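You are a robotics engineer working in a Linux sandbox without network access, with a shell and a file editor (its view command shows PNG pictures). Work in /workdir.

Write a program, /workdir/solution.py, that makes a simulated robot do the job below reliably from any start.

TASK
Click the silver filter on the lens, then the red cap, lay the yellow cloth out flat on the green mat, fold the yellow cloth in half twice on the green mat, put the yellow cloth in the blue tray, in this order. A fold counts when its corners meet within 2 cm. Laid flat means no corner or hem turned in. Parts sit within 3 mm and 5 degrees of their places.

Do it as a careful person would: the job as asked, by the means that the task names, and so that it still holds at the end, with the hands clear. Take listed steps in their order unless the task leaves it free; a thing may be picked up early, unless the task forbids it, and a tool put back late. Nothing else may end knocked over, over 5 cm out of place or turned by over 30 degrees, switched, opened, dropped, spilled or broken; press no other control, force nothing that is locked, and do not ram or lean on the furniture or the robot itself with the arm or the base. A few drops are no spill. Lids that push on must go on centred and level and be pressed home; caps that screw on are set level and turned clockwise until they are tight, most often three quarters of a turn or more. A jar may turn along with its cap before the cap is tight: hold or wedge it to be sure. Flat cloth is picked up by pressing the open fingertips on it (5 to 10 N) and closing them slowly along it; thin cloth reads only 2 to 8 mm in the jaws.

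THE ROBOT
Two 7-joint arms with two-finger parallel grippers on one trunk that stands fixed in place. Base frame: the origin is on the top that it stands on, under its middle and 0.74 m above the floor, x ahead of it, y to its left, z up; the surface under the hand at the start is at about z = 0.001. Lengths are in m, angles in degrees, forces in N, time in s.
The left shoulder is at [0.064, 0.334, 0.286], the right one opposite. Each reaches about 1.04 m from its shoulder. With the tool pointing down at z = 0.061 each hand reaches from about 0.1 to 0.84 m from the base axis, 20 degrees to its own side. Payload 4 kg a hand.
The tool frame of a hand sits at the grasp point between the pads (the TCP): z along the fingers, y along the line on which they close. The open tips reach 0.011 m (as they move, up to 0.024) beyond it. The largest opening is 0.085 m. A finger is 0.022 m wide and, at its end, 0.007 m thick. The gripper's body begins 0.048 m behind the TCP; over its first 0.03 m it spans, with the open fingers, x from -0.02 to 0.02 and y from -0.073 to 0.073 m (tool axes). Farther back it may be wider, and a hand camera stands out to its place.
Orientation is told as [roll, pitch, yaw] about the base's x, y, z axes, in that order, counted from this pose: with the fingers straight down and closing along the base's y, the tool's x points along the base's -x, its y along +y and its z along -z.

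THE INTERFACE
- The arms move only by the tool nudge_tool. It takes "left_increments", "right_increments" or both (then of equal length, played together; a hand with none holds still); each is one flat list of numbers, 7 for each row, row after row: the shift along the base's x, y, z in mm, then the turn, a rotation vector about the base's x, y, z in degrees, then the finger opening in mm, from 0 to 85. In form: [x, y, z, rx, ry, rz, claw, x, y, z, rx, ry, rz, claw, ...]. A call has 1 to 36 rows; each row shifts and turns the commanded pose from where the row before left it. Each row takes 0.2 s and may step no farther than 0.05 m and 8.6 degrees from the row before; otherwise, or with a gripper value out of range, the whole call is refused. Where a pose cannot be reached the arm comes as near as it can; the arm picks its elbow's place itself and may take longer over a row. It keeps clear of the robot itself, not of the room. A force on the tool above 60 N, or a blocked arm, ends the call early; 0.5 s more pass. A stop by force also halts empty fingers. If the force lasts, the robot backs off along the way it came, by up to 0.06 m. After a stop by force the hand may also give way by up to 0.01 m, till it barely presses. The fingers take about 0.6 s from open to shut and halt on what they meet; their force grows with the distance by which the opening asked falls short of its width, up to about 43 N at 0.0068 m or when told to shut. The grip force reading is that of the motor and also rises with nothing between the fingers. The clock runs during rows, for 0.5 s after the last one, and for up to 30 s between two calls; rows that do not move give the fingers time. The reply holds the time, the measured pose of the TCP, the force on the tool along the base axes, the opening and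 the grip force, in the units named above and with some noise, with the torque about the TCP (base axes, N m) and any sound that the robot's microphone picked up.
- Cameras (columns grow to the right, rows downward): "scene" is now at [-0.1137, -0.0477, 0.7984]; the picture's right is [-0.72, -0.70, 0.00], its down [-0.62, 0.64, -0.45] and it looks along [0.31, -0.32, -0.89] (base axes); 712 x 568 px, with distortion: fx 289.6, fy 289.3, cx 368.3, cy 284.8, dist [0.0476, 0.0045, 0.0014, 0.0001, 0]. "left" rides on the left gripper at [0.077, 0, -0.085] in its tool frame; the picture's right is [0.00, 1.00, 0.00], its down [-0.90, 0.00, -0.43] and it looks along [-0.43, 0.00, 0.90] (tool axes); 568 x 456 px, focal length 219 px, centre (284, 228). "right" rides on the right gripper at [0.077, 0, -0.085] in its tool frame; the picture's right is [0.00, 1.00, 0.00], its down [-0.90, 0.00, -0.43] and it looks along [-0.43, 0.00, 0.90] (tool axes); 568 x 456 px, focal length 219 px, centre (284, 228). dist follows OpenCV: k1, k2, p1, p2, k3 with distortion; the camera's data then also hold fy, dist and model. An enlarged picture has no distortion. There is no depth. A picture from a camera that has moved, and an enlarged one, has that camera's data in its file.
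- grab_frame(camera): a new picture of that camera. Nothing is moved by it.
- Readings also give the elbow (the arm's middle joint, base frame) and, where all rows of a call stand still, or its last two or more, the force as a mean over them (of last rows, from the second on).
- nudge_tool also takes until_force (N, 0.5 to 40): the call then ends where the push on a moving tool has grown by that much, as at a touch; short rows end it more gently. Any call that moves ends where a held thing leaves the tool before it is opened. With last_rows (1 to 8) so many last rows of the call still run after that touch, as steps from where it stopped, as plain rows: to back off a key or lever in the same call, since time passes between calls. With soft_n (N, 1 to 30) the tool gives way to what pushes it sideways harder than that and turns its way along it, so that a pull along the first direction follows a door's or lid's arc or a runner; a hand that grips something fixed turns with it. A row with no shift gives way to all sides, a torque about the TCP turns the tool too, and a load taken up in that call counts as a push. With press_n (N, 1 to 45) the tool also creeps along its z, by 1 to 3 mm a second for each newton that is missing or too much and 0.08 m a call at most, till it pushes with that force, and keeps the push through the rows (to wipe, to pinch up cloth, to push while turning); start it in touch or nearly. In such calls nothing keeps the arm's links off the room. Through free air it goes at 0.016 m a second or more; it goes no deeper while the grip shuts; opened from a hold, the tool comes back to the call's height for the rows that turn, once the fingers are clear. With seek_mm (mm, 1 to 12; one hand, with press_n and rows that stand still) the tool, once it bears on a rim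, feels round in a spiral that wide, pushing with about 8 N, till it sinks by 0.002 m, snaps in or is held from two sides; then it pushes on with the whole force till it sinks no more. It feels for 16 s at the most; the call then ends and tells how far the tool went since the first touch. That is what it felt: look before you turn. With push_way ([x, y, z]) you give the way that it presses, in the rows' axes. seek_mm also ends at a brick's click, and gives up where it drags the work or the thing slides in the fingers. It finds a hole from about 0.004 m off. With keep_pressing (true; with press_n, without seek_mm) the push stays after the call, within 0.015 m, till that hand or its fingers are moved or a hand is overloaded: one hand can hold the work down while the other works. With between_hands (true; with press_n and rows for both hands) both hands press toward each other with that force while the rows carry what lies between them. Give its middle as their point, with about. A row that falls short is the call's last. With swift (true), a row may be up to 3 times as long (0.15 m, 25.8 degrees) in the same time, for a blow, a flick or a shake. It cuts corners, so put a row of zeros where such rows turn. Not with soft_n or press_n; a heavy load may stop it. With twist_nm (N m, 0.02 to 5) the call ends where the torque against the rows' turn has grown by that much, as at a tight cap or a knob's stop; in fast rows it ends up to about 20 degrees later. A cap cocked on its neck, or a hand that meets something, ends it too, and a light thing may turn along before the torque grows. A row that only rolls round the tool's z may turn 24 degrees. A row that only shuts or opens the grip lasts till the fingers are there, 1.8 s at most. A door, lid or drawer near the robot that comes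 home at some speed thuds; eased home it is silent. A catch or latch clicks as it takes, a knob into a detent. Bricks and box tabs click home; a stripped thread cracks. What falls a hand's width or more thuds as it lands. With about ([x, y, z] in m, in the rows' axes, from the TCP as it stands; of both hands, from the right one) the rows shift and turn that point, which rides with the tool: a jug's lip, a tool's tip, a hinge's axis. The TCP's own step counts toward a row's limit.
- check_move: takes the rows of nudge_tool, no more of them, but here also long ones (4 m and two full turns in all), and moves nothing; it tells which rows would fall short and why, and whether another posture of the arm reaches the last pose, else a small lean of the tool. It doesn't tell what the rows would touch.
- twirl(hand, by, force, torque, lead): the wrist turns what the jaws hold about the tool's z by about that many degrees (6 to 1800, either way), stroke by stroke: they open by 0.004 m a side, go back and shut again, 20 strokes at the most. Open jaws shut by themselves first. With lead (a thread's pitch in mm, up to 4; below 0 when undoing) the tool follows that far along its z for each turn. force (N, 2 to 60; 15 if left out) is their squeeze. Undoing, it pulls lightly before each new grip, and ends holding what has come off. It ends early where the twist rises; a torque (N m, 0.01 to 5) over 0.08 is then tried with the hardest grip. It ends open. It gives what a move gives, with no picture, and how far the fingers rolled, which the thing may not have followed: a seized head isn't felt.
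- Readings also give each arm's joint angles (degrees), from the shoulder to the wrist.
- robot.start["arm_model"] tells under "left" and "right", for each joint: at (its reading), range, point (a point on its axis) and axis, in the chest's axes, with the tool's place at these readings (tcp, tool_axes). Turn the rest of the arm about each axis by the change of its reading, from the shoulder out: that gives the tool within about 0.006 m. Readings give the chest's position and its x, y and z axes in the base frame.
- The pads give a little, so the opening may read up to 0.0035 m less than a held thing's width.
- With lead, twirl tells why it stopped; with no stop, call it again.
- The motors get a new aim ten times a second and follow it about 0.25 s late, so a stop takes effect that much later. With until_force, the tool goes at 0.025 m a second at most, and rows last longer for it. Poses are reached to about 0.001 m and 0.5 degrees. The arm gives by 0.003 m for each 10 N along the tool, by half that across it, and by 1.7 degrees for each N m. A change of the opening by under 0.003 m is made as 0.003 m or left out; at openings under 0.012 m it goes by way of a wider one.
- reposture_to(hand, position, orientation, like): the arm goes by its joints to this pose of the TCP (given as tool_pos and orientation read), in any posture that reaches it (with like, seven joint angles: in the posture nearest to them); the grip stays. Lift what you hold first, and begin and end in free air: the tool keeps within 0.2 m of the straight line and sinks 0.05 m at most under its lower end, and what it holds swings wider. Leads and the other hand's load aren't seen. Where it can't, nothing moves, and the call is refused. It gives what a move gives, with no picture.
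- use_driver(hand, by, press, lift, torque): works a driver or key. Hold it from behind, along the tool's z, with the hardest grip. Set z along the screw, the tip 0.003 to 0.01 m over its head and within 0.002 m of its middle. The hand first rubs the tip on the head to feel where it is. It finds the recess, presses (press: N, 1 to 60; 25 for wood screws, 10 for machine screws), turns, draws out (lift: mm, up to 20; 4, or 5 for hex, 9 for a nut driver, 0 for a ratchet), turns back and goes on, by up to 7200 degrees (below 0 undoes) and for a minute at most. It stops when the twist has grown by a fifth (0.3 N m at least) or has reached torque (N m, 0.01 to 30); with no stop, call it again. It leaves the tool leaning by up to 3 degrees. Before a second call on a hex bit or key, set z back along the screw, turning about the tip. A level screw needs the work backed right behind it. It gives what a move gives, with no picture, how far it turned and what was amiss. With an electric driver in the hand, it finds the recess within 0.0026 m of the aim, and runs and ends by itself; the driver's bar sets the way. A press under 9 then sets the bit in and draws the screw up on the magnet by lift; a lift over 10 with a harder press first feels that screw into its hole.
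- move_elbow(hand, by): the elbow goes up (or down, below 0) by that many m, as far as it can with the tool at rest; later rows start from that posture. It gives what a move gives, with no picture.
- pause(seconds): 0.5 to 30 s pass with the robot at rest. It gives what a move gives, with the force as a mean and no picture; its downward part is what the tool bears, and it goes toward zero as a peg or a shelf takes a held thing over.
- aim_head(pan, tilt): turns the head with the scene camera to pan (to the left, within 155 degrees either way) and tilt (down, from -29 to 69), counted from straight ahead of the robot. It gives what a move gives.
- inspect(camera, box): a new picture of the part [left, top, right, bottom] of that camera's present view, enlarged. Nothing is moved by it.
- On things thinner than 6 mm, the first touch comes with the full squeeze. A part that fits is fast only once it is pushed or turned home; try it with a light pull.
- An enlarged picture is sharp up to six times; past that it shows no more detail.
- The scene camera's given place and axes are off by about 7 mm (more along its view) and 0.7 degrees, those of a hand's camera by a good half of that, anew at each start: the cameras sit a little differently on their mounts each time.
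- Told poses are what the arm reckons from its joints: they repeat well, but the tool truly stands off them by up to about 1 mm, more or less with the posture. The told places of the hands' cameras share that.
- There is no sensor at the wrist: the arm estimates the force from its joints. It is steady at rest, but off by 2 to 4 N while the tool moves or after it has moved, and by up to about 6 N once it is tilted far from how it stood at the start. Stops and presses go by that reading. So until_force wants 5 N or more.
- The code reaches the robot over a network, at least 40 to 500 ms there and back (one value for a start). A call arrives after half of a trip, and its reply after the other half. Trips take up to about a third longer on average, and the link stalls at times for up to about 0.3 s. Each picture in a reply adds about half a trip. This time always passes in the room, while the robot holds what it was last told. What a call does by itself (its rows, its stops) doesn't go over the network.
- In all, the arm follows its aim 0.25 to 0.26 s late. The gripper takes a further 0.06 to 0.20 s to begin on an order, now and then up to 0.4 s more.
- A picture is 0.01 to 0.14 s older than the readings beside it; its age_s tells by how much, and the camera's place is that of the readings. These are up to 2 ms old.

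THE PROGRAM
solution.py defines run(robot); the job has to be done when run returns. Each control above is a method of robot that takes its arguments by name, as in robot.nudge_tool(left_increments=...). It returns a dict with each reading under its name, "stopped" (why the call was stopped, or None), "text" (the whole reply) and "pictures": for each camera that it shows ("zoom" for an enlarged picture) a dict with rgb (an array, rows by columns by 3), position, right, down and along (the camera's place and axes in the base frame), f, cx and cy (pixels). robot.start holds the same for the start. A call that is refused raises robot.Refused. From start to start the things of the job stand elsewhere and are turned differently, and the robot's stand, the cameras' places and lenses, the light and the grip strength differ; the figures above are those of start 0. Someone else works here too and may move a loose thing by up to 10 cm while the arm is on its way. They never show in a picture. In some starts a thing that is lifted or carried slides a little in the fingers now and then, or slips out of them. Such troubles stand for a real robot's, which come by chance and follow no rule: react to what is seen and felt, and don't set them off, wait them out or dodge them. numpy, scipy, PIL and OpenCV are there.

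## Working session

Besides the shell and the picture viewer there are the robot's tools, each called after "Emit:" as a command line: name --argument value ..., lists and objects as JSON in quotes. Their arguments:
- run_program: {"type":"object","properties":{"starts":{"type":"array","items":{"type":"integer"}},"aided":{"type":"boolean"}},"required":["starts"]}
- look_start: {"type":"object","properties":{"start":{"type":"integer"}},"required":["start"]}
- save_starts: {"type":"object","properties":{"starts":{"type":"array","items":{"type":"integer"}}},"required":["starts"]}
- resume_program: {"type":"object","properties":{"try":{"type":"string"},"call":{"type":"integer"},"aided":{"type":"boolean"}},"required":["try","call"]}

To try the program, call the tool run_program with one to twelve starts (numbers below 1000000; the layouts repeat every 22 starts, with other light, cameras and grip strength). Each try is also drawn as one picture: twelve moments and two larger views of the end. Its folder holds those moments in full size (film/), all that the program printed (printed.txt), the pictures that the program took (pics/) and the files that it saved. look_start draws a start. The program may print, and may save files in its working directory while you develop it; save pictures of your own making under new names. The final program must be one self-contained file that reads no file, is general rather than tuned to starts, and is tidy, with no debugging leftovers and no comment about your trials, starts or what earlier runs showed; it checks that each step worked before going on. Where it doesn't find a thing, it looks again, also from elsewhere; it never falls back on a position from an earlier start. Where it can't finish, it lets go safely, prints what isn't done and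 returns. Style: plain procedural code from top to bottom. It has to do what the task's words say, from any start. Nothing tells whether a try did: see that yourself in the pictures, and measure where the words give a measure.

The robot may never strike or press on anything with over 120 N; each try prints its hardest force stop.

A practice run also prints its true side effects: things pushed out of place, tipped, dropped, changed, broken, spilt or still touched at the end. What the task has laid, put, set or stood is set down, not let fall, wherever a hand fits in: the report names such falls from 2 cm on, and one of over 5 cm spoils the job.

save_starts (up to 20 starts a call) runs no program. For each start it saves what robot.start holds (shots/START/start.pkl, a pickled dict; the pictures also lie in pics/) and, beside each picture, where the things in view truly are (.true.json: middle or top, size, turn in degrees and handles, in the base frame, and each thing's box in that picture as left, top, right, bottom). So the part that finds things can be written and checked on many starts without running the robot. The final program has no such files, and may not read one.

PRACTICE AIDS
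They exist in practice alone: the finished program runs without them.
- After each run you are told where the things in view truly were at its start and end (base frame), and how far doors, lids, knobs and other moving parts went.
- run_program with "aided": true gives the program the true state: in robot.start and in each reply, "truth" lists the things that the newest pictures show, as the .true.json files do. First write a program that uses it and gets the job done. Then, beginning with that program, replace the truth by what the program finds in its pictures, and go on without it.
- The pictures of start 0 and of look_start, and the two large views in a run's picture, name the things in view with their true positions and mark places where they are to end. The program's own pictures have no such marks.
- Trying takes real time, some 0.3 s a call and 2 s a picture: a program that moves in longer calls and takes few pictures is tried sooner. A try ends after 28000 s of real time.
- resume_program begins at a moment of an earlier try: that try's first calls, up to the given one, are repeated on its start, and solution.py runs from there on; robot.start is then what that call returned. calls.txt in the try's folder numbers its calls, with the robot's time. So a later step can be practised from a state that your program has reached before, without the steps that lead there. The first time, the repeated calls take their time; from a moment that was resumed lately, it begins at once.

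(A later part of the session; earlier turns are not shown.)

```bash
cd /workdir && wc -l src/*.py && cat dev/mk.sh && cat src/a_motion.py src/b_camera.py
```

```text
  180 src/a_motion.py
  182 src/b_camera.py
  316 src/c_parts.py
  142 src/d_cloth_vision.py
  326 src/e_cloth.py
   63 src/f_main.py
 1209 total
#!/bin/bash
# mk.sh [experiment [run whose state is embedded]] : builds solution.py
cd /workdir
if [ -z "$1" ]; then cat src/*.py > solution.py; else cat src/*.py dev/dbg.py dev/$1.py > solution.py; fi
if [ -n "$2" ]; then python3 -c "
import zlib,base64,glob
print('STATE =', base64.b64encode(zlib.compress(open(glob.glob('runs/$2/**/state.pkl', recursive=True)[0],'rb').read())))" >> solution.py; fi
if [ -n "$3" ]; then echo "$3" >> solution.py; fi
python3 -m py_compile solution.py
"""Click the filter and the cap on the lens, lay the cloth flat, fold it twice and put it in the tray.

A hand's pose is [x, y, z, yaw, lean x, lean y]: the place of the shut fingertips, the turn about the
vertical (0: closing along y) and the way that the fingers lean from straight down, in degrees.
"""
from itertools import permutations, product

import cv2
import numpy as np
from scipy.optimize import least_squares
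from scipy.spatial import cKDTree
from scipy.spatial.transform import Rotation

HANDS = ('right', 'left')
FOOT = {'right': np.array([0.06, -0.33]), 'left': np.array([0.06, 0.33])}
SHOULDER_Z, UPPER_ARM, FOREARM, WRIST_TO_TIP, TCP_TO_TIP = 0.286, 0.421, 0.314, 0.334, 0.024
DOWN = np.diag([-1.0, 1.0, -1.0])
UP = np.array([0.0, 0.0, 1.0])

robot = None
readings = {}
opening = {}


class Trouble(Exception):
    """A step went wrong."""


# ---------------------------------------------------------------- geometry

def unit(degrees):
    return np.array([np.cos(np.radians(degrees)), np.sin(np.radians(degrees))])


def heading(v):
    return float(np.degrees(np.arctan2(v[1], v[0])))


def length(v):
    return float(np.linalg.norm(v))


def direction(v):
    return np.asarray(v, float) / max(length(v), 1e-9)


def wrapped(degrees):
    return (degrees + 180) % 360 - 180


def other(hand):
    return HANDS[1 - HANDS.index(hand)]


def tool_axes(pose):
    lean, spin = (cv2.Rodrigues(np.radians(turn))[0] for turn in ([pose[5], -pose[4], 0.0], [0.0, 0.0, pose[3]]))
    return lean @ spin @ DOWN


def shifted(pose, xy=(0, 0), z=0.0):
    return pose + [xy[0], xy[1], z, 0, 0, 0]


def at_height(pose, z):
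    return shifted(pose, z=z - pose[2])


def tip_shortfall(width):
    """How much higher the fingertips stand at this opening (mm) than when shut, in m."""
    return 0.057 * (0.9947 - np.sqrt(1 - ((width / 2 - 5.86) / 57) ** 2))


# ---------------------------------------------------------------- the arms

def arm_points(hand, pose):
    """Shoulder, elbow and wrist for this pose with the elbow up, and by how much it overtaxes the joints."""
    fingers = tool_axes(pose)[:, 2]
    shoulder = np.array([*FOOT[hand], SHOULDER_Z])
    wrist = pose[:3] - WRIST_TO_TIP * fingers
    span = length(wrist - shoulder)
    along = (wrist - shoulder) / span
    reach = np.clip((UPPER_ARM ** 2 - FOREARM ** 2 + span ** 2) / (2 * span), 0, UPPER_ARM)
    elbow = shoulder + reach * along + np.sqrt(UPPER_ARM ** 2 - reach ** 2) * direction(UP - along[2] * along)
    bend = np.degrees(np.arccos(np.clip(direction(wrist - elbow) @ fingers, -1, 1)))
    spin = pose[3] - heading(along)
    excess = np.maximum([(0.254 - span) / 0.004, (span - 0.71) / 0.002, (bend - 108) / 2,
                         (0.17 - length((wrist - shoulder)[:2])) / 0.005, (abs(spin - 180) - 170) / 1.5], 0)
    return shoulder, elbow, wrist, excess


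def azimuth(hand, pose):
    return heading(pose[:2] - WRIST_TO_TIP * tool_axes(pose)[:2, 2] - FOOT[hand])


def wound(hand, pose):
    """The same pose with its yaw counted within the travel of the last joint."""
    pose = np.array(pose, float)
    pose[3] -= 360 * np.floor((pose[3] - azimuth(hand, pose)) / 360)
    return pose


def where(hand):
    axes = Rotation.from_euler('xyz', readings[hand + '_orientation'], degrees=True).as_matrix() @ DOWN
    fingers = axes[:, 2]
    lean = direction(fingers[:2]) * np.degrees(np.arccos(np.clip(-fingers[2], -1, 1)))
    pose = np.array([*(np.array(readings[hand + '_tool_pos']) + TCP_TO_TIP * fingers), 0, *lean])
    spin = tool_axes(pose).T @ axes
    last_joint = readings[hand + '_joint angles'][6] * (1 if hand == 'right' else -1)
    about = azimuth(hand, pose) + 180 + last_joint
    pose[3] = about + wrapped(heading([spin[1, 1], spin[0, 1]]) - about)
    return pose


def note(reply):
    readings.update(reply)
    return reply


def rows_through(ways, step, turn=8.0):
    """Rows that take the hands in step through their lists of poses; a seventh number sets the opening."""
    last = {hand: where(hand) for hand in ways}
    grip = dict(opening)
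    rows = {hand: [] for hand in ways}
    for goals in zip(*ways.values()):
        count = 1
        for hand, goal in zip(ways, goals):
            change = goal[:6] - last[hand]
            swing = np.hypot(change[3], 1.2 * length(change[4:]))
            count = max(count, np.ceil(length(change[:3]) / step), np.ceil(swing / turn))
        for hand, goal in zip(ways, goals):
            grip[hand] = goal[6] if len(goal) > 6 else grip[hand]
            poses = np.linspace(last[hand], goal[:6], int(count) + 1)
            for a, b in zip(poses, poses[1:]):
                before, after = tool_axes(a), tool_axes(b)
                shift = b[:3] - a[:3] - TCP_TO_TIP * (after - before)[:, 2]
                spin = Rotation.from_matrix(after @ before.T).as_rotvec(degrees=True)
                rows[hand].append([*(1000 * shift), *spin, grip[hand]])
            last[hand] = goal[:6]
    return rows


def increments(rows, first=0):
    return {hand + '_increments': [float(v) for row in rows[hand][first:first + 36] for v in row] for hand in rows}


def play(rows, **options):
    """Runs the rows; tells whether they all ran."""
    for first in range(0, len(next(iter(rows.values()))), 36):
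        reply = note(robot.nudge_tool(**increments(rows, first), **options))
        for hand in rows:
            opening[hand] = rows[hand][first:first + 36][-1][6]
        if reply['stopped'] or 'out of reach' in reply['text']:
            return False
    return True


def move(ways, step=0.04, **options):
    return play(rows_through(ways, step), **options)


def gripping(pose, width):
    return np.append(pose[:6], width)


def elbow_up_joints(hand, pose):
    shoulder, elbow, wrist, _ = arm_points(hand, pose)
    turn = azimuth(hand, pose)
    upper, fore, fingers = (np.degrees(np.arctan2(v[:2] @ unit(turn), v[2])) % 360
                            for v in (elbow - shoulder, wrist - elbow, tool_axes(pose)[:, 2]))
    sign = 1 if hand == 'right' else -1
    spin = np.clip(pose[3] - turn - 180, -172, 172)
    return [float(v) for v in (sign * turn, wrapped(upper), 0, wrapped(fore - upper), 0, fingers - fore, sign * spin)]


def swing(hand, pose):
    """Through free air to the pose, with the elbow up."""
    axes = tool_axes(pose)
    note(robot.reposture_to(hand=hand, position=[float(v) for v in pose[:3] - TCP_TO_TIP * axes[:, 2]],
                            orientation=[float(v) for v in Rotation.from_matrix(axes @ DOWN).as_euler('xyz', True)],
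                            like=elbow_up_joints(hand, pose)))


# ---------------------------------------------------------------- cameras

MAT_Z = 0.002
mounts = {name: np.zeros(6) for name in ('scene',) + HANDS}


def picture(name, aim=None, zoom=1.0):
    """A new picture of a camera, enlarged round the point `aim` if one is given."""
    if aim is None:
        return dict(robot.grab_frame(camera=name)['pictures'][name], name=name)
    pose = where(name)
    axes = tool_axes(pose)
    x, y, z = axes.T @ (np.asarray(aim) - pose[:3]) + [-0.077, 0, 0.085 + TCP_TO_TIP]
    size = np.array([568, 456])
    middle = size / 2 + 219 * np.array([y, -0.9 * x - 0.43 * z]) / max(0.9 * z - 0.43 * x, 0.01)
    corner = np.clip(middle - size / zoom / 2, 0, size - size / zoom)
    box = [int(v) for v in (*corner, *(corner + size / zoom))]
    return dict(robot.inspect(camera=name, box=box)['pictures']['zoom'], name=name)


def camera_pose(pic, mount=None):
    """Place and axes of the camera, corrected for how it really sits on its mount."""
    mount = mounts[pic['name']] if mount is None else mount
    axes = np.column_stack([pic['right'], pic['down'], pic['along']])
    return pic['position'] + axes @ mount[:3], axes @ Rotation.from_rotvec(mount[3:]).as_matrix()


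def radial_stretch(pic, flat):
    k1, k2 = pic.get('dist', (0, 0))[:2]
    r2 = np.sum(flat ** 2, axis=-1, keepdims=True)
    return 1 + k1 * r2 + k2 * r2 ** 2


def to_pixels(pic, points):
    place, axes = camera_pose(pic)
    seen = (np.asarray(points) - place) @ axes
    flat = np.clip(seen[..., :2] / np.maximum(seen[..., 2:], 1e-3), -3, 3)
    return flat * radial_stretch(pic, flat) * pic['f'] + [pic['cx'], pic['cy']] - 0.5


def to_plane(pic, pixels, z, mount=None):
    """Where the rays of these pixels meet the level plane at height z."""
    bent = (np.asarray(pixels) + 0.5 - [pic['cx'], pic['cy']]) / pic['f']
    flat = bent
    for _ in range(5 if 'dist' in pic else 0):
        flat = bent / radial_stretch(pic, flat)
    place, axes = camera_pose(pic, mount)
    rays = flat @ axes[:, :2].T + axes[:, 2]
    return place[:2] + rays[..., :2] * (z - place[2]) / np.minimum(rays[..., 2:], -1e-3)


def sample(pic, points, image=None):
    """Colours (or another image's values) at a grid of points; black where the picture ends."""
    pixels = to_pixels(pic, points).astype(np.float32)
    return cv2.remap(pic['rgb'] if image is None else image, pixels[..., 0], pixels[..., 1], cv2.INTER_LINEAR)


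def in_view(pic, points):
    """Whether the points lie in the picture, clear of the camera's own open gripper."""
    pixels = to_pixels(pic, points)
    inside = np.all((pixels > 1) & (pixels < np.array(pic['rgb'].shape[1::-1]) - 2), axis=-1)
    sideways, downward = np.moveaxis((pixels - [pic['cx'], pic['cy']]) / pic['f'], -1, 0)
    return inside & ((pic['name'] == 'scene') | (downward < np.where(np.abs(sideways) < 0.34, 0.66, 0.15)))


def grid(middle, half, cell, z):
    """Points of a level square; a cell's [column, row] counts along [x, y]."""
    steps = np.arange(-round(half / cell), round(half / cell) + 1) * cell
    x, y = np.meshgrid(middle[0] + steps, middle[1] + steps)
    return np.dstack([x, y, np.full_like(x, z)])


def channels(rgb):
    return [channel.astype(np.float32) + 1 for channel in np.moveaxis(rgb, -1, 0)]


def is_green(rgb):
    r, g, b = channels(rgb)
    return (g > 1.12 * r) & (g > 1.04 * b) & (g > 35)


def is_yellow(rgb):
    r, g, b = channels(rgb)
    glaring = (g > 215) & (r > 0.88 * g) & (g - b > 0.8 * (r - b)) & (b < 0.82 * g)
    return glaring | (2 * g - r - b > 0.2 * g) & (r > 0.93 * g) & (b < 0.66 * g) & (g > 25)


def is_blue(rgb):
    r, g, b = channels(rgb)
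    return (b > 1.45 * r) & (b > 1.15 * g) & (b > 35)


def is_red(rgb):
    r, g, b = channels(rgb)
    return (r > 1.6 * g) & (g < 1.28 * b) & (r > 90)


def is_wood(rgb):
    r, g, b = channels(rgb)
    return (r > 1.1 * g) & (r < 1.6 * g) & (g > 1.12 * b) & (2 * g - r - b < 0.18 * g) & (r > 70)


def is_bare(rgb):
    return is_wood(rgb) | is_green(rgb) | is_yellow(rgb)


def cleaned(mask, size):
    return cv2.morphologyEx(mask.astype(np.uint8), cv2.MORPH_OPEN, np.ones((size, size), np.uint8))


def largest_part(mask):
    count, labels, stats, _ = cv2.connectedComponentsWithStats(mask)
    return (labels == 1 + np.argmax(stats[1:, cv2.CC_STAT_AREA])).astype(np.uint8) if count > 1 else mask


# ---------------------------------------------------------------- mat, tray and the cameras' mounts

def rectangle_around(points):
    """The smallest rectangle round the points: [x, y, turn within 45 degrees, length along x, along y]."""
    (x, y), (a, b), turn = cv2.minAreaRect(np.float32(points))
    quarters = round(turn / 90)
    return np.array([x, y, turn - 90 * quarters, *((b, a) if quarters % 2 else (a, b))])


def outside(rectangle, points):
    """How far the points lie outside the rectangle; negative inside."""
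    offset = np.asarray(points) - rectangle[:2]
    along = np.abs(offset @ unit(rectangle[2])) - rectangle[3] / 2
    across = np.abs(offset @ unit(rectangle[2] + 90)) - rectangle[4] / 2
    return np.maximum(along, across)


def rough_mat(pics):
    points = grid((0.25, 0), 1.0, 0.004, MAT_Z)
    views = [sample(pic, points) for pic in pics]
    green = cleaned(np.any([is_green(view) for view in views], axis=0), 7)
    yellow = cleaned(np.any([is_yellow(view) for view in views], axis=0), 7)
    green &= largest_part(cv2.dilate(green | yellow, np.ones((9, 9), np.uint8)))
    return rectangle_around(points[green > 0][:, :2]) if green.sum() > 4000 else None


def mat_edge_pixels(pic):
    """Pixels, to a fraction, at which the green of the mat meets the wood."""
    rgb = cv2.GaussianBlur(pic['rgb'], (0, 0), 0.8)
    r, g, b = channels(rgb)
    greenness = g - r
    green, wood = cleaned(is_green(rgb), 3) > 0, cleaned(is_wood(rgb), 3) > 0
    found = []
    for step in ((0, 1), (0, -1), (1, 0), (-1, 0)):
        def ahead(image, count):
            return np.roll(image, (-count * step[0], -count * step[1]), axis=(0, 1))
        level = (ahead(greenness, -3) + ahead(greenness, 4)) / 2
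        here, there = greenness - level, ahead(greenness, 1) - level
        edge = ahead(green, -3) & ahead(wood, 4) & (here >= 0) & (there < 0)
        rows, columns = np.nonzero(edge[5:-5, 5:-5])
        part = (here / np.maximum(here - there, 1e-3))[rows + 5, columns + 5]
        found.append(np.column_stack([columns + 5 + step[1] * part, rows + 5 + step[0] * part]))
    return np.vstack(found)[::3]


def calibrate(pics, mat):
    """Finds the mounts, and the mat, for which all pictures agree on the mat's edges."""
    edges = [mat_edge_pixels(pic) for pic in pics]
    spread = np.concatenate([[0.007] * 3 + [0.012] * 3] + [[0.004] * 3 + [0.007] * 3] * 2)

    def misses(values, pic, pixels):
        mount = values[5:].reshape(3, 6)[list(mounts).index(pic['name'])]
        return outside(values[:5], to_plane(pic, pixels, MAT_Z, mount))

    values = np.concatenate([mat, *mounts.values()])
    for gate in (0.04, 0.012, 0.003):
        kept = [(pic, edge[np.abs(misses(values, pic, edge)) < gate]) for pic, edge in zip(pics, edges)]

        def errors(values):
            edge_errors = [misses(values, pic, edge) * (0.3 if 'dist' in pic else 1) for pic, edge in kept]
            return np.concatenate(edge_errors + [0.001 * values[5:] / spread])
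        scale = np.concatenate([[0.005, 0.005, 1, 0.005, 0.005], spread])
        values = least_squares(errors, values, loss='soft_l1', f_scale=gate / 4, x_scale=scale, max_nfev=15).x
    mounts.update(zip(mounts, values[5:].reshape(3, 6)))
    return values[:5]
```

```bash
cd /workdir && cat src/d_cloth_vision.py
```

```text
# ---------------------------------------------------------------- seeing the cloth and the tray

SIDE = 0.35
CELL = 0.001
TRAY_RIM_Z = 0.028


def top_view(pics, middle, half, z):
    """A map of the level z, each cell from the picture that looks down on it most steeply."""
    points = grid(middle, half, CELL, z)
    slants = [np.where(in_view(pic, points), np.linalg.norm(points[..., :2] - pic['position'][:2], axis=2), np.inf)
              for pic in pics]
    views = np.array([sample(pic, points) for pic in pics])
    view = np.take_along_axis(views, np.argmin(slants, axis=0)[None, ..., None], axis=0)[0]
    return points, view * np.isfinite(np.min(slants, axis=0))[..., None]


def cloth_outline(pics, middle, z=0.004):
    """Points along the edge of the cloth, a millimetre apart and anticlockwise, or None."""
    points, view = top_view(pics, middle, 0.55, z)
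    mask = cv2.morphologyEx(cleaned(is_yellow(view), 3), cv2.MORPH_CLOSE, np.ones((5, 5), np.uint8))
    contours = cv2.findContours(mask, cv2.RETR_EXTERNAL, cv2.CHAIN_APPROX_NONE)[0]
    contour = max(contours, key=cv2.contourArea, default=None)
    if contour is None or cv2.contourArea(contour) * CELL ** 2 < 0.004:
        return None
    edge = points[contour[::-1, 0, 1], contour[::-1, 0, 0], :2]
    run = np.concatenate([[0], np.cumsum(np.linalg.norm(np.diff(edge, axis=0), axis=1))])
    return np.column_stack([np.interp(np.arange(0, run[-1], 0.001), run, values) for values in edge.T])


def area_of(outline):
    """As a share of the whole cloth."""
    return cv2.contourArea(np.float32(outline)) / SIDE ** 2


def bends(outline, reach):
    """At each point of the outline: the heading into the cloth and the angle, between points `reach` mm to each side."""
    ahead, behind = (np.degrees(np.arctan2(*(np.roll(outline, shift, axis=0) - outline).T[::-1])) for shift in (-reach, reach))
    angles = (behind - ahead) % 360
    return ahead + angles / 2, angles


def tips_of(outline):
    """The outline's pointed places, each with the way into the cloth, its angle and whether it is a clean corner."""
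    (ways, angles), (wide_ways, wide_angles) = bends(outline, 30), bends(outline, 75)
    sharpest = np.min([np.roll(angles, shift) for shift in range(-20, 21)], axis=0)
    clean = (np.abs(angles - 92) < 22) & (np.abs(wide_angles - 92) < 20) & (np.abs(wrapped(ways - wide_ways)) < 12)
    return [(outline[i], unit(wide_ways[i] if clean[i] else ways[i]), angles[i], clean[i])
            for i in np.nonzero((angles == sharpest) & (angles < 140))[0]]


def corner_of(outline, outward):
    return outline[np.argmax(outline @ outward)]


def quadrangle(outline):
    """The four corners of a cloth that lies square: near right, far right, far left, near left."""
    turn = rectangle_around(outline)[2]
    return np.array([corner_of(outline, unit(turn + angle)) for angle in (225, 315, 45, 135)])


def look_down(x, y):
    """A picture of the bench from this y to 0.35 m right of it."""
    hand = 'left' if y > 0 else 'right'
    park(other(hand))
    return overhead(hand, (x, y), 90)


def see_cloth():
    lane = bench['lane']
    pics = [look_down(0.3, lane + y) for y in (0.17, -0.06)]
    outline = cloth_outline(pics, (0.3, lane))
    if outline is None or outline[:, 1].max() > lane + 0.22:
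        pics.append(look_down(0.3, lane + 0.38))
    if outline is None or outline[:, 1].min() < lane - 0.3:
        pics.append(look_down(0.3, lane - 0.28))
    outline = cloth_outline(pics, (0.3, lane)) if len(pics) > 2 else outline
    if outline is None:
        raise Trouble('the cloth is not in view')
    return outline


def see_corner(hand, near, outward, within):
    """The cloth's corner that points this way, as the hand's camera sees it from where it is."""
    outline = cloth_outline([picture(hand, [*near, 0], 1.5)], near)
    if outline is not None:
        gaps = np.linalg.norm(outline - near, axis=1)
        if gaps.min() < within:
            corner = corner_of(outline[gaps < within + 0.02], outward)
            if length(corner - near) < within:
                return corner
    raise Trouble('the cloth is not where it should be')


def lies_flat(outline, least=0.975):
    corners = quadrangle(outline)
    sides = np.linalg.norm(corners - np.roll(corners, 1, axis=0), axis=1)
    diagonals = np.linalg.norm(corners[:2] - corners[2:], axis=1)
    return (area_of(outline) > least and sides.min() > SIDE - 0.018 and diagonals.min() > 0.47
            and outside(bench['mat'], outline).max() < 0)


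def lies_folded(outline, times):
    """Whether the outline is that of the cloth in two or four even layers."""
    corners = quadrangle(outline)
    sides = np.linalg.norm(corners - np.roll(corners, -1, axis=0), axis=1)
    wanted = np.tile([SIDE / 2, SIDE / times], 2)
    return np.abs(sides - wanted).max() < 0.018 and abs(area_of(outline) * 2 ** times - 1.02) < 0.1


def tray_in(pics, near, within):
    """The rectangle of the tray's rim, or None."""
    points = grid(near, within, 0.002, TRAY_RIM_Z)
    blue = largest_part(cleaned(np.any([is_blue(sample(pic, points)) for pic in pics], axis=0), 3))
    tray = rectangle_around(points[blue > 0][:, :2]) if blue.sum() > 1500 else None
    return tray if tray is not None and 0.2 < tray[3:].min() and tray[3:].max() < 0.32 else None


def find_tray():
    """Where the tray stands, roughly; it is sought beside the mat too."""
    mat = bench['mat']
    tray = tray_in(bench['pics'], mat[:2], 0.75)
    for side in (-1, 1):
        if tray is None:
            tray = tray_in([look_down(0.28, mat[1] + side * 0.4 + 0.12)], mat[:2], 0.75)
    if tray is None:
        raise Trouble('the blue tray is not in view')
    return tray


def see_tray():
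    """The tray, from right above it, and that picture."""
    for _ in range(3):
        near = bench['tray'][:2]
        pic = look_down(max(near[0], 0.24), near[1] + 0.12)
        tray = tray_in([pic], near, 0.3)
        bench['tray'] = find_tray() if tray is None else tray
        if tray is not None and length(tray[:2] - near) < 0.04:
            return tray, pic
    raise Trouble('the blue tray is not in view')
```

```bash
cd /workdir && cat src/e_cloth.py
```

```text
# ---------------------------------------------------------------- holding the cloth

JAWS_AT_HEM, BITE = 36, 0.031      # the opening for taking a hem, and how far inside it the inner finger stands


def surroundings():
    """What the hands must not meet while they work on the mat and over the tray."""
    points = bench['clutter']
    points = points[(outside(bench['mat'], points[:, :2]) > 0.02) & (outside(bench['tray'], points[:, :2]) > 0.02)]
    stack = column([*bench['lens'], 0], [*bench['lens'], STACK_TOP['cap']], 0.025)
    return cKDTree(np.vstack([robot_surfaces(), points, stack]))


def plan_pinches(spots, slack=0, later=(), tilt=0.0):
    """A cost and poses for pinching at each hand's spot, which is a place and the way into the cloth.

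    The jaws close along that way, give or take `slack` degrees. `later` lists goals, as for `guide`, whose yaws
    count from these poses."""
    obstacles = surroundings()
    options = {}
    for hand, (place, inward) in spots.items():
        found = []
        for off in np.arange(-slack, slack + 1, 10):
            for yaw in (heading(inward) + off + 90, heading(inward) + off - 90):
                poses = [wound(hand, [*place, 0.002, yaw, *(lean * unit(yaw) + tilt * inward)]) for lean in range(-36, 37, 3)]
                costs = [crowding(hand, [pose, at_height(pose, 0.1)], obstacles) + (length(pose[4:]) / 20) ** 2 for pose in poses]
                pose = poses[np.argmin(costs)]
                cost = min(costs) + (off / 30) ** 2
                for goal in later:
                    wanted = {hand: np.array([*goal[hand][:3], pose[3] + goal[hand][3], 0, 0])}
                    there = eased(wanted, wanted, obstacles)[hand]
                    cost += crowding(hand, [there], obstacles) + (length(there - wanted[hand]) / 30) ** 2
                found.append((cost, pose))
        options[hand] = sorted(found, key=lambda option: option[0])[:6]
    choices = [dict(zip(spots, choice)) for choice in product(*options.values())]
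    plans = [{hand: pose for hand, (_, pose) in choice.items()} for choice in choices]
    costs = [sum(cost for cost, _ in choice.values()) + np.sum(strains(plan, obstacles) ** 2) for choice, plan in zip(choices, plans)]
    return min(costs), plans[np.argmin(costs)]


def hem_spot(corner, across, along, side=0.015):
    """The spot for taking a hem by its corner; the two ways lead into the cloth, across the hem and along it."""
    return corner + (BITE - JAWS_AT_HEM / 2000) * across + side * along, across


def jaw_rows(widths, inward):
    """Rows that take the jaws through these openings with the fingertips level and the inner finger still."""
    rows = [[0, 0, 0, 0, 0, 0, widths[0]]] * 4
    for before, after in zip(widths, widths[1:]):
        rows.append([*(inward * (before - after) / 2), 1000 * (tip_shortfall(before) - tip_shortfall(after)), 0, 0, 0, after])
    return rows + [[0, 0, 0, 0, 0, 0, widths[-1]]]


def jaw_steps(width):
    return [*np.linspace(width, 12, int(np.ceil((width - 12) / 7)) + 1), 0]


def holds_cloth(hand, least=0.001):
    return opening[hand] == 0 and readings[hand + '_gripper_width'] > least


def apart(poses):
    """The poses, drawn away from each other if the hands would be close."""
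    if len(poses) < 2:
        return poses
    between = (poses['left'] - poses['right'])[:2]
    extra = max(0.3 - length(between), 0) / 2 * direction(between)
    return {'right': shifted(poses['right'], -extra), 'left': shifted(poses['left'], extra)}


def hover(poses, corners, exact=True):
    """Brings the hands over their poses, where each looks again at its corner: a place and the way that it points."""
    for hand in HANDS:
        if hand not in poses or hand == 'left' and len(poses) == 2:
            park(hand)
    for hand, pose in apart({hand: backed_off(pose, 0.17) for hand, pose in poses.items()}).items():
        rise(hand)
        swing(hand, pose)
    move({hand: [gripping(backed_off(pose, 0.12), 85)] for hand, pose in poses.items()})
    shifts = {hand: see_corner(hand, *corners[hand], 0.015 if exact else 0.03) - corners[hand][0] for hand in poses}
    return {hand: shifted(pose, shifts[hand] * exact) for hand, pose in poses.items()}


def pinch(poses, inwards, width, force=9):
    """Presses the open fingertips on the cloth and closes them along it; a hand that misses tries again, harder."""
    hands = list(poses)
    for attempt in range(3):
        low = {hand: gripping(shifted(poses[hand], z=0.003 - tip_shortfall(width)), width) for hand in hands}
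        move({hand: [pose + [0, 0, z, 0, 0, 0, 0] for z in (0.03, 0.012, 0.006, 0)] for hand, pose in low.items()})
        play({hand: jaw_rows(jaw_steps(width), inwards[hand]) for hand in hands},
             press_n=force + 2 * attempt, push_way=[0, 0, -1])
        hands = [hand for hand in hands if not holds_cloth(hand, 0.0018)]
        if not hands:
            return
        let_go({hand: inwards[hand] for hand in hands}, width, 0.02, press_n=4, push_way=[0, 0, -1])
    raise Trouble('the fingers did not catch the cloth')


def let_go(inwards, width=46, lift=0.08, **options):
    play({hand: jaw_rows(jaw_steps(width)[::-1], inward) for hand, inward in inwards.items()}, **options)
    move({hand: [shifted(where(hand), z=lift)] for hand in inwards})


def guide(goals, step=0.016, **options):
    """Takes the hands through the goals: for each hand its fingertips' place, its yaw and, if given, its opening."""
    obstacles = surroundings()
    poses = {hand: where(hand) for hand in goals[0]}
    last, ways = dict(poses), {hand: [] for hand in poses}
    for goal in goals:
        ends = {hand: np.array([*goal[hand][:4], 0, 0], float) for hand in goal}
        count = int(max(length((ends[hand] - last[hand])[:3]) for hand in goal) / 0.06) + 1
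        for part in np.arange(1, count + 1) / count:
            wanted = {hand: (last[hand] + part * (ends[hand] - last[hand])) * [1, 1, 1, 1, 0, 0] for hand in goal}
            poses = eased(wanted, poses, obstacles)
            for hand in ways:
                ways[hand].append(np.append(poses[hand], goal[hand][4:]))
        last = ends
    return move(ways, step, **options)


def carry(goals, step=0.016, **options):
    if not (guide(goals, step, **options) or options) or not all(holds_cloth(hand) for hand in goals[0]):
        raise Trouble('the cloth has slipped from the fingers')


def abreast(middle, z, half, yaws, *width):
    """A goal for both hands, the left one `half` from the middle and the right one opposite."""
    return {hand: [*(middle + sign * half), z, yaws[hand], *width] for hand, sign in zip(HANDS, (-1, 1))}


def held_line():
    """The middle between the hands, the way from there to the left one, and their yaws."""
    right, left = (where(hand) for hand in HANDS)
    return (right[:2] + left[:2]) / 2, (left[:2] - right[:2]) / 2, {'right': right[3], 'left': left[3]}


def clear_hands():
    for hand in HANDS:
        rise(hand, 0.12)
    move({hand: [at_height(pose, max(pose[2], 0.18))] for hand, pose in apart({hand: where(hand) for hand in HANDS}).items()})


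def put_cloth_down():
    """After a mishap: the hands set down what they still hold, a single one drawing it out along the mat."""
    holding = [hand for hand in HANDS if holds_cloth(hand)]
    if len(holding) == 1 and where(holding[0])[2] > 0.09:
        hand = holding[0]
        move({other(hand): [gripping(apart({hand: where(hand) for hand in HANDS})[other(hand)], JAWS_AT_HEM)]})
        park(other(hand))
        side = 1 if hand == 'left' else -1
        track = [(-0.1, max(where(hand)[2], 0.3)), (0.05, 0.15), (0.2, 0.02)]
        guide([{hand: [0.32, bench['lane'] + side * y, z, where(hand)[3]]} for y, z in track])
    if holding:
        move({hand: [at_height(where(hand), 0.015)] for hand in holding}, 0.02, until_force=10)
    move({hand: [gripping(where(hand), max(opening[hand], JAWS_AT_HEM))] for hand in HANDS})
    clear_hands()


# ---------------------------------------------------------------- laying the cloth flat

def choose_workplace():
    """Where the cloth is to lie: its far hem, and its middle along y, straight ahead of what stands on the mat."""
    mat = bench['mat']
    lane = min((0.0, FOOT['right'][1], FOOT['left'][1]), key=lambda y: abs(y - mat[1]))
    room = (mat[4] - SIDE) / 2 - 0.03
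    away = np.sign(mat[1] - bench['lens'][1])
    lane = away * max(away * lane, away * bench['lens'][1] + SIDE / 2 + 0.08)
    bench.update(lane=np.clip(lane, mat[1] - room, mat[1] + room), far=mat[0] + mat[3] / 2 - 0.02)


def tip_pairs(outline):
    """Pairs of tips for the right and the left hand, those first that look most like the ends of one hem.

    With each comes the turn that sets it across, and whether it is the clean far hem of a cloth that lies well open."""
    pairs = []
    for right, left in permutations(tips_of(outline), 2):
        across = left[0] - right[0]
        turn = wrapped(90 - heading(across))
        if length(across) > 0.16 and abs(turn) < 100:
            far = area_of(outline) > 0.55 and abs(turn) < 45 and unit(-turn) @ (right[0] - outline.mean(axis=0)) > 0.06
            clean = far and 0.315 < length(across) < 0.365 and all(
                tip[3] and abs(wrapped(heading(tip[1]) + turn - way)) < 22 for tip, way in ((right, 135), (left, 225)))
            cost = (((length(across) - 0.34) / 0.035) ** 2 + (turn / 70) ** 2 - 6 * far - 3 * clean
                    + sum((max(tip[2] - 90, 0) / 15) ** 2 for tip in (right, left)))
            pairs.append((cost, {'right': right, 'left': left}, turn, clean))
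    return [pair[1:] for pair in sorted(pairs, key=lambda pair: pair[0])]


def lay_along(track, turns, taut):
    """Stretches the held cloth, to this width at most, and takes it through the track's x and z."""
    middle, half, yaws = held_line()
    carry([abreast(middle, 0.08, half, yaws)])
    if length(half) < taut / 2:
        carry([abreast(middle, 0.08, direction(half) * taut / 2, yaws)], 0.003, until_force=7)
    half = np.array([0, length(held_line()[1]) - 0.002])
    yaws = {hand: yaws[hand] + turns[hand] for hand in HANDS}
    carry([abreast(np.array([x, bench['lane']]), z, half, yaws) for x, z in track])


def track_goals(track, turns, width):
    return [abreast(np.array([x, bench['lane']]), z, np.array([0, width / 2]), turns) for x, z in (track[1], track[-1])]


def draw_open(tips, turn):
    """Lifts the cloth by two tips till it hangs free and lays it toward the robot; tells whether they were in reach.

    The way down is shallow at first, so that the mat combs the two free corners out to the far side."""
    far, turns = bench['far'], dict.fromkeys(HANDS, turn)
    track = [(0.3, 0.2), (far + 0.015, 0.37), (far + 0.015, 0.33), (far - 0.21, 0.2), (max(far - 0.315, 0.125), 0.015)]
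    spots = {}
    for hand, (tip, inward, *_) in tips.items():
        for depth in (0.045, 0.07, 0.095):
            spots[hand] = tip + depth * inward, inward
            if plan_pinches({hand: spots[hand]}, 40)[0] < 4:
                break
    cost, poses = plan_pinches(spots, 40, track_goals(track, turns, 0.27))
    if cost < 20:
        still = dict.fromkeys(HANDS, np.zeros(2))
        pinch(hover(poses, {hand: (tip[0], -tip[1]) for hand, tip in tips.items()}, exact=False), still, 48)
        lay_along(track, turns, 0.288)
        let_go(still, 48, press_n=4, push_way=[0, 0, -1])
    return cost < 20


def lay_out(tips):
    """Lifts the cloth by its far hem and lays it flat, away from the robot; tells whether the hem was in reach."""
    near, far = max(bench['far'] - 0.347, 0.085), bench['far'] - 0.024
    track = [(0.3, 0.3), (near, 0.36), (near, 0.335), (far - 0.02, 0.04), (far, 0.012), (far, 0.005)]
    spots = {hand: hem_spot(tips[hand][0], unit(heading(tips[hand][1]) + bend), unit(heading(tips[hand][1]) - bend))
             for hand, bend in zip(HANDS, (45, -45))}
    turns = {hand: wrapped(180 - heading(inward)) for hand, (_, inward) in spots.items()}
    cost, poses = plan_pinches(spots, 0, track_goals(track, turns, 0.318))
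    if cost < 20:
        pinch(hover(poses, {hand: (tip[0], -tip[1]) for hand, tip in tips.items()}),
              {hand: inward for hand, (_, inward) in spots.items()}, JAWS_AT_HEM)
        lay_along(track, turns, 0.319)
        let_go(dict.fromkeys(HANDS, unit(180)))
    return cost < 20


def open_further(outline):
    for tips, turn, clean in tip_pairs(outline)[:6]:
        if clean and lay_out(tips) or draw_open(tips, turn):
            return
    raise Trouble("the cloth's corners are out of reach")


# ---------------------------------------------------------------- folding

def fold(outline, times):
    """The first fold goes toward the robot, the second toward the tray."""
    corners = quadrangle(outline)
    order = (1, 2, 0, 3) if times == 1 else (3, 2, 0, 1) if bench['tray'][1] < bench['lane'] else (1, 0, 2, 3)
    held, ends = (dict(zip(HANDS, corners[list(pair)])) for pair in (order[:2], order[2:]))
    way = direction(sum(ends.values()) - sum(held.values()))
    along = {hand: direction(held[other(hand)] - held[hand]) for hand in HANDS}
    spots = {hand: hem_spot(held[hand], way, along[hand], 0.013) for hand in HANDS}
    landing = {hand: [*(spots[hand][0] + 0.16 * way), 0.012, 0] for hand in HANDS}
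    cost, poses = plan_pinches(spots, 0, [landing], tilt=3 * (times - 1))
    if cost > 40:
        raise Trouble("the cloth's corners are out of reach")
    pinch(hover(poses, {hand: (held[hand], -way - along[hand]) for hand in HANDS}),
          dict.fromkeys(HANDS, way), JAWS_AT_HEM, 8 + times)

    def targets(expected, within):
        return {hand: see_corner(hand, expected[hand], way - along[hand], within) for hand in HANDS}

    # Lifted straight up, the cloth draws its other end along, into easy reach.
    middle, half, yaws = held_line()
    carry([abreast(middle - 0.025 * way, 0.23 + 0.005 * times, half, yaws)], 0.02)
    ends = targets({hand: held[hand] + 0.18 * way for hand in HANDS}, 0.06)
    carry([abreast(sum(ends.values()) / 2 - 0.175 * way, 0.13, half, yaws)], 0.02)
    ends = targets(ends, 0.04)
    middle, half = sum(ends.values()) / 2, direction(ends['left'] - ends['right']) * length(half)
    landing, low = middle - 0.042 * way, 0.006 + 0.005 * times
    carry([abreast(landing - 0.1 * way, 0.112, half, yaws), abreast(landing, low, half, yaws)])

    # The rear finger sweeps the standing hem flat.
    sweep = [(0.004, low, 12), (0.012, low, 24), (0.054, 0.007 + 0.002 * times, 24), (0.054, 0.05, 24)]
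    guide([abreast(landing + ahead * way, z, half, yaws, width) for ahead, z, width in sweep], 0.009)
    clear_hands()


# ---------------------------------------------------------------- into the tray

def drag_track(start, pointing, tray, hand):
    """Goals that draw the folded cloth by a corner along a diagonal of the tray; the hand turns as the cloth does."""
    toward = np.sign(tray[1] - start[1])
    sideways = -1 if tray[0] + 0.18 < bench['far'] else 1
    diagonal = unit(heading([sideways, toward]) + tray[2])
    end = tray[:2] + 0.108 * diagonal
    entry = end - (0.32 if sideways < 0 else 0.22) * diagonal
    corners = [start, (start + entry) / 2 * [0, 1] + [max(start[0], entry[0]), 0], entry, end]
    goals, turn, tail = [], 0.0, start - 0.155 * pointing
    for place in np.vstack([np.linspace(a, b, int(length(b - a) / 0.04) + 2)[1:] for a, b in zip(corners, corners[1:])]):
        turn += wrapped(heading(place - tail) - heading(pointing))
        pointing = direction(place - tail)
        tail = place - 0.155 * pointing
        goals.append({hand: [*place, min(0.055, 0.02 + length(place - start) / 5, 0.012 + length(place - end) * 0.6), turn]})
    return goals


def lies_in_tray():
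    tray, pic = see_tray()
    outline = cloth_outline([pic], tray[:2], 0.012)
    return outline is not None and outside(tray, outline).max() < 0


def into_tray(outline):
    """Takes the four corners together and draws the cloth over the rim, so that its layers stay on each other."""
    tray = see_tray()[0]
    hand = 'right' if tray[1] < bench['lane'] else 'left'
    corners = quadrangle(outline)
    corner, beside, behind = corners[[0, 1, 3]] if hand == 'right' else corners[[3, 2, 0]]
    across, along = direction(behind - corner), direction(beside - corner)
    spot = corner + 0.014 * across + 0.02 * along
    goals = drag_track(spot + 0.022 * across, -direction(across + along), tray, hand)
    cost, poses = plan_pinches({hand: (spot, across)}, 0, goals[2::4] + goals[-1:], tilt=5)
    if cost > 40:
        raise Trouble('the cloth or the tray is out of reach')
    pinch(hover(poses, {hand: (corner, -across - along)}), {hand: across}, 44, 12)
    yaw = where(hand)[3]
    carry([{hand: [*goal[hand][:3], yaw + goal[hand][3]]} for goal in goals], 0.02)
    let_go({hand: unit(heading(across) + where(hand)[3] - yaw)}, 44)
```

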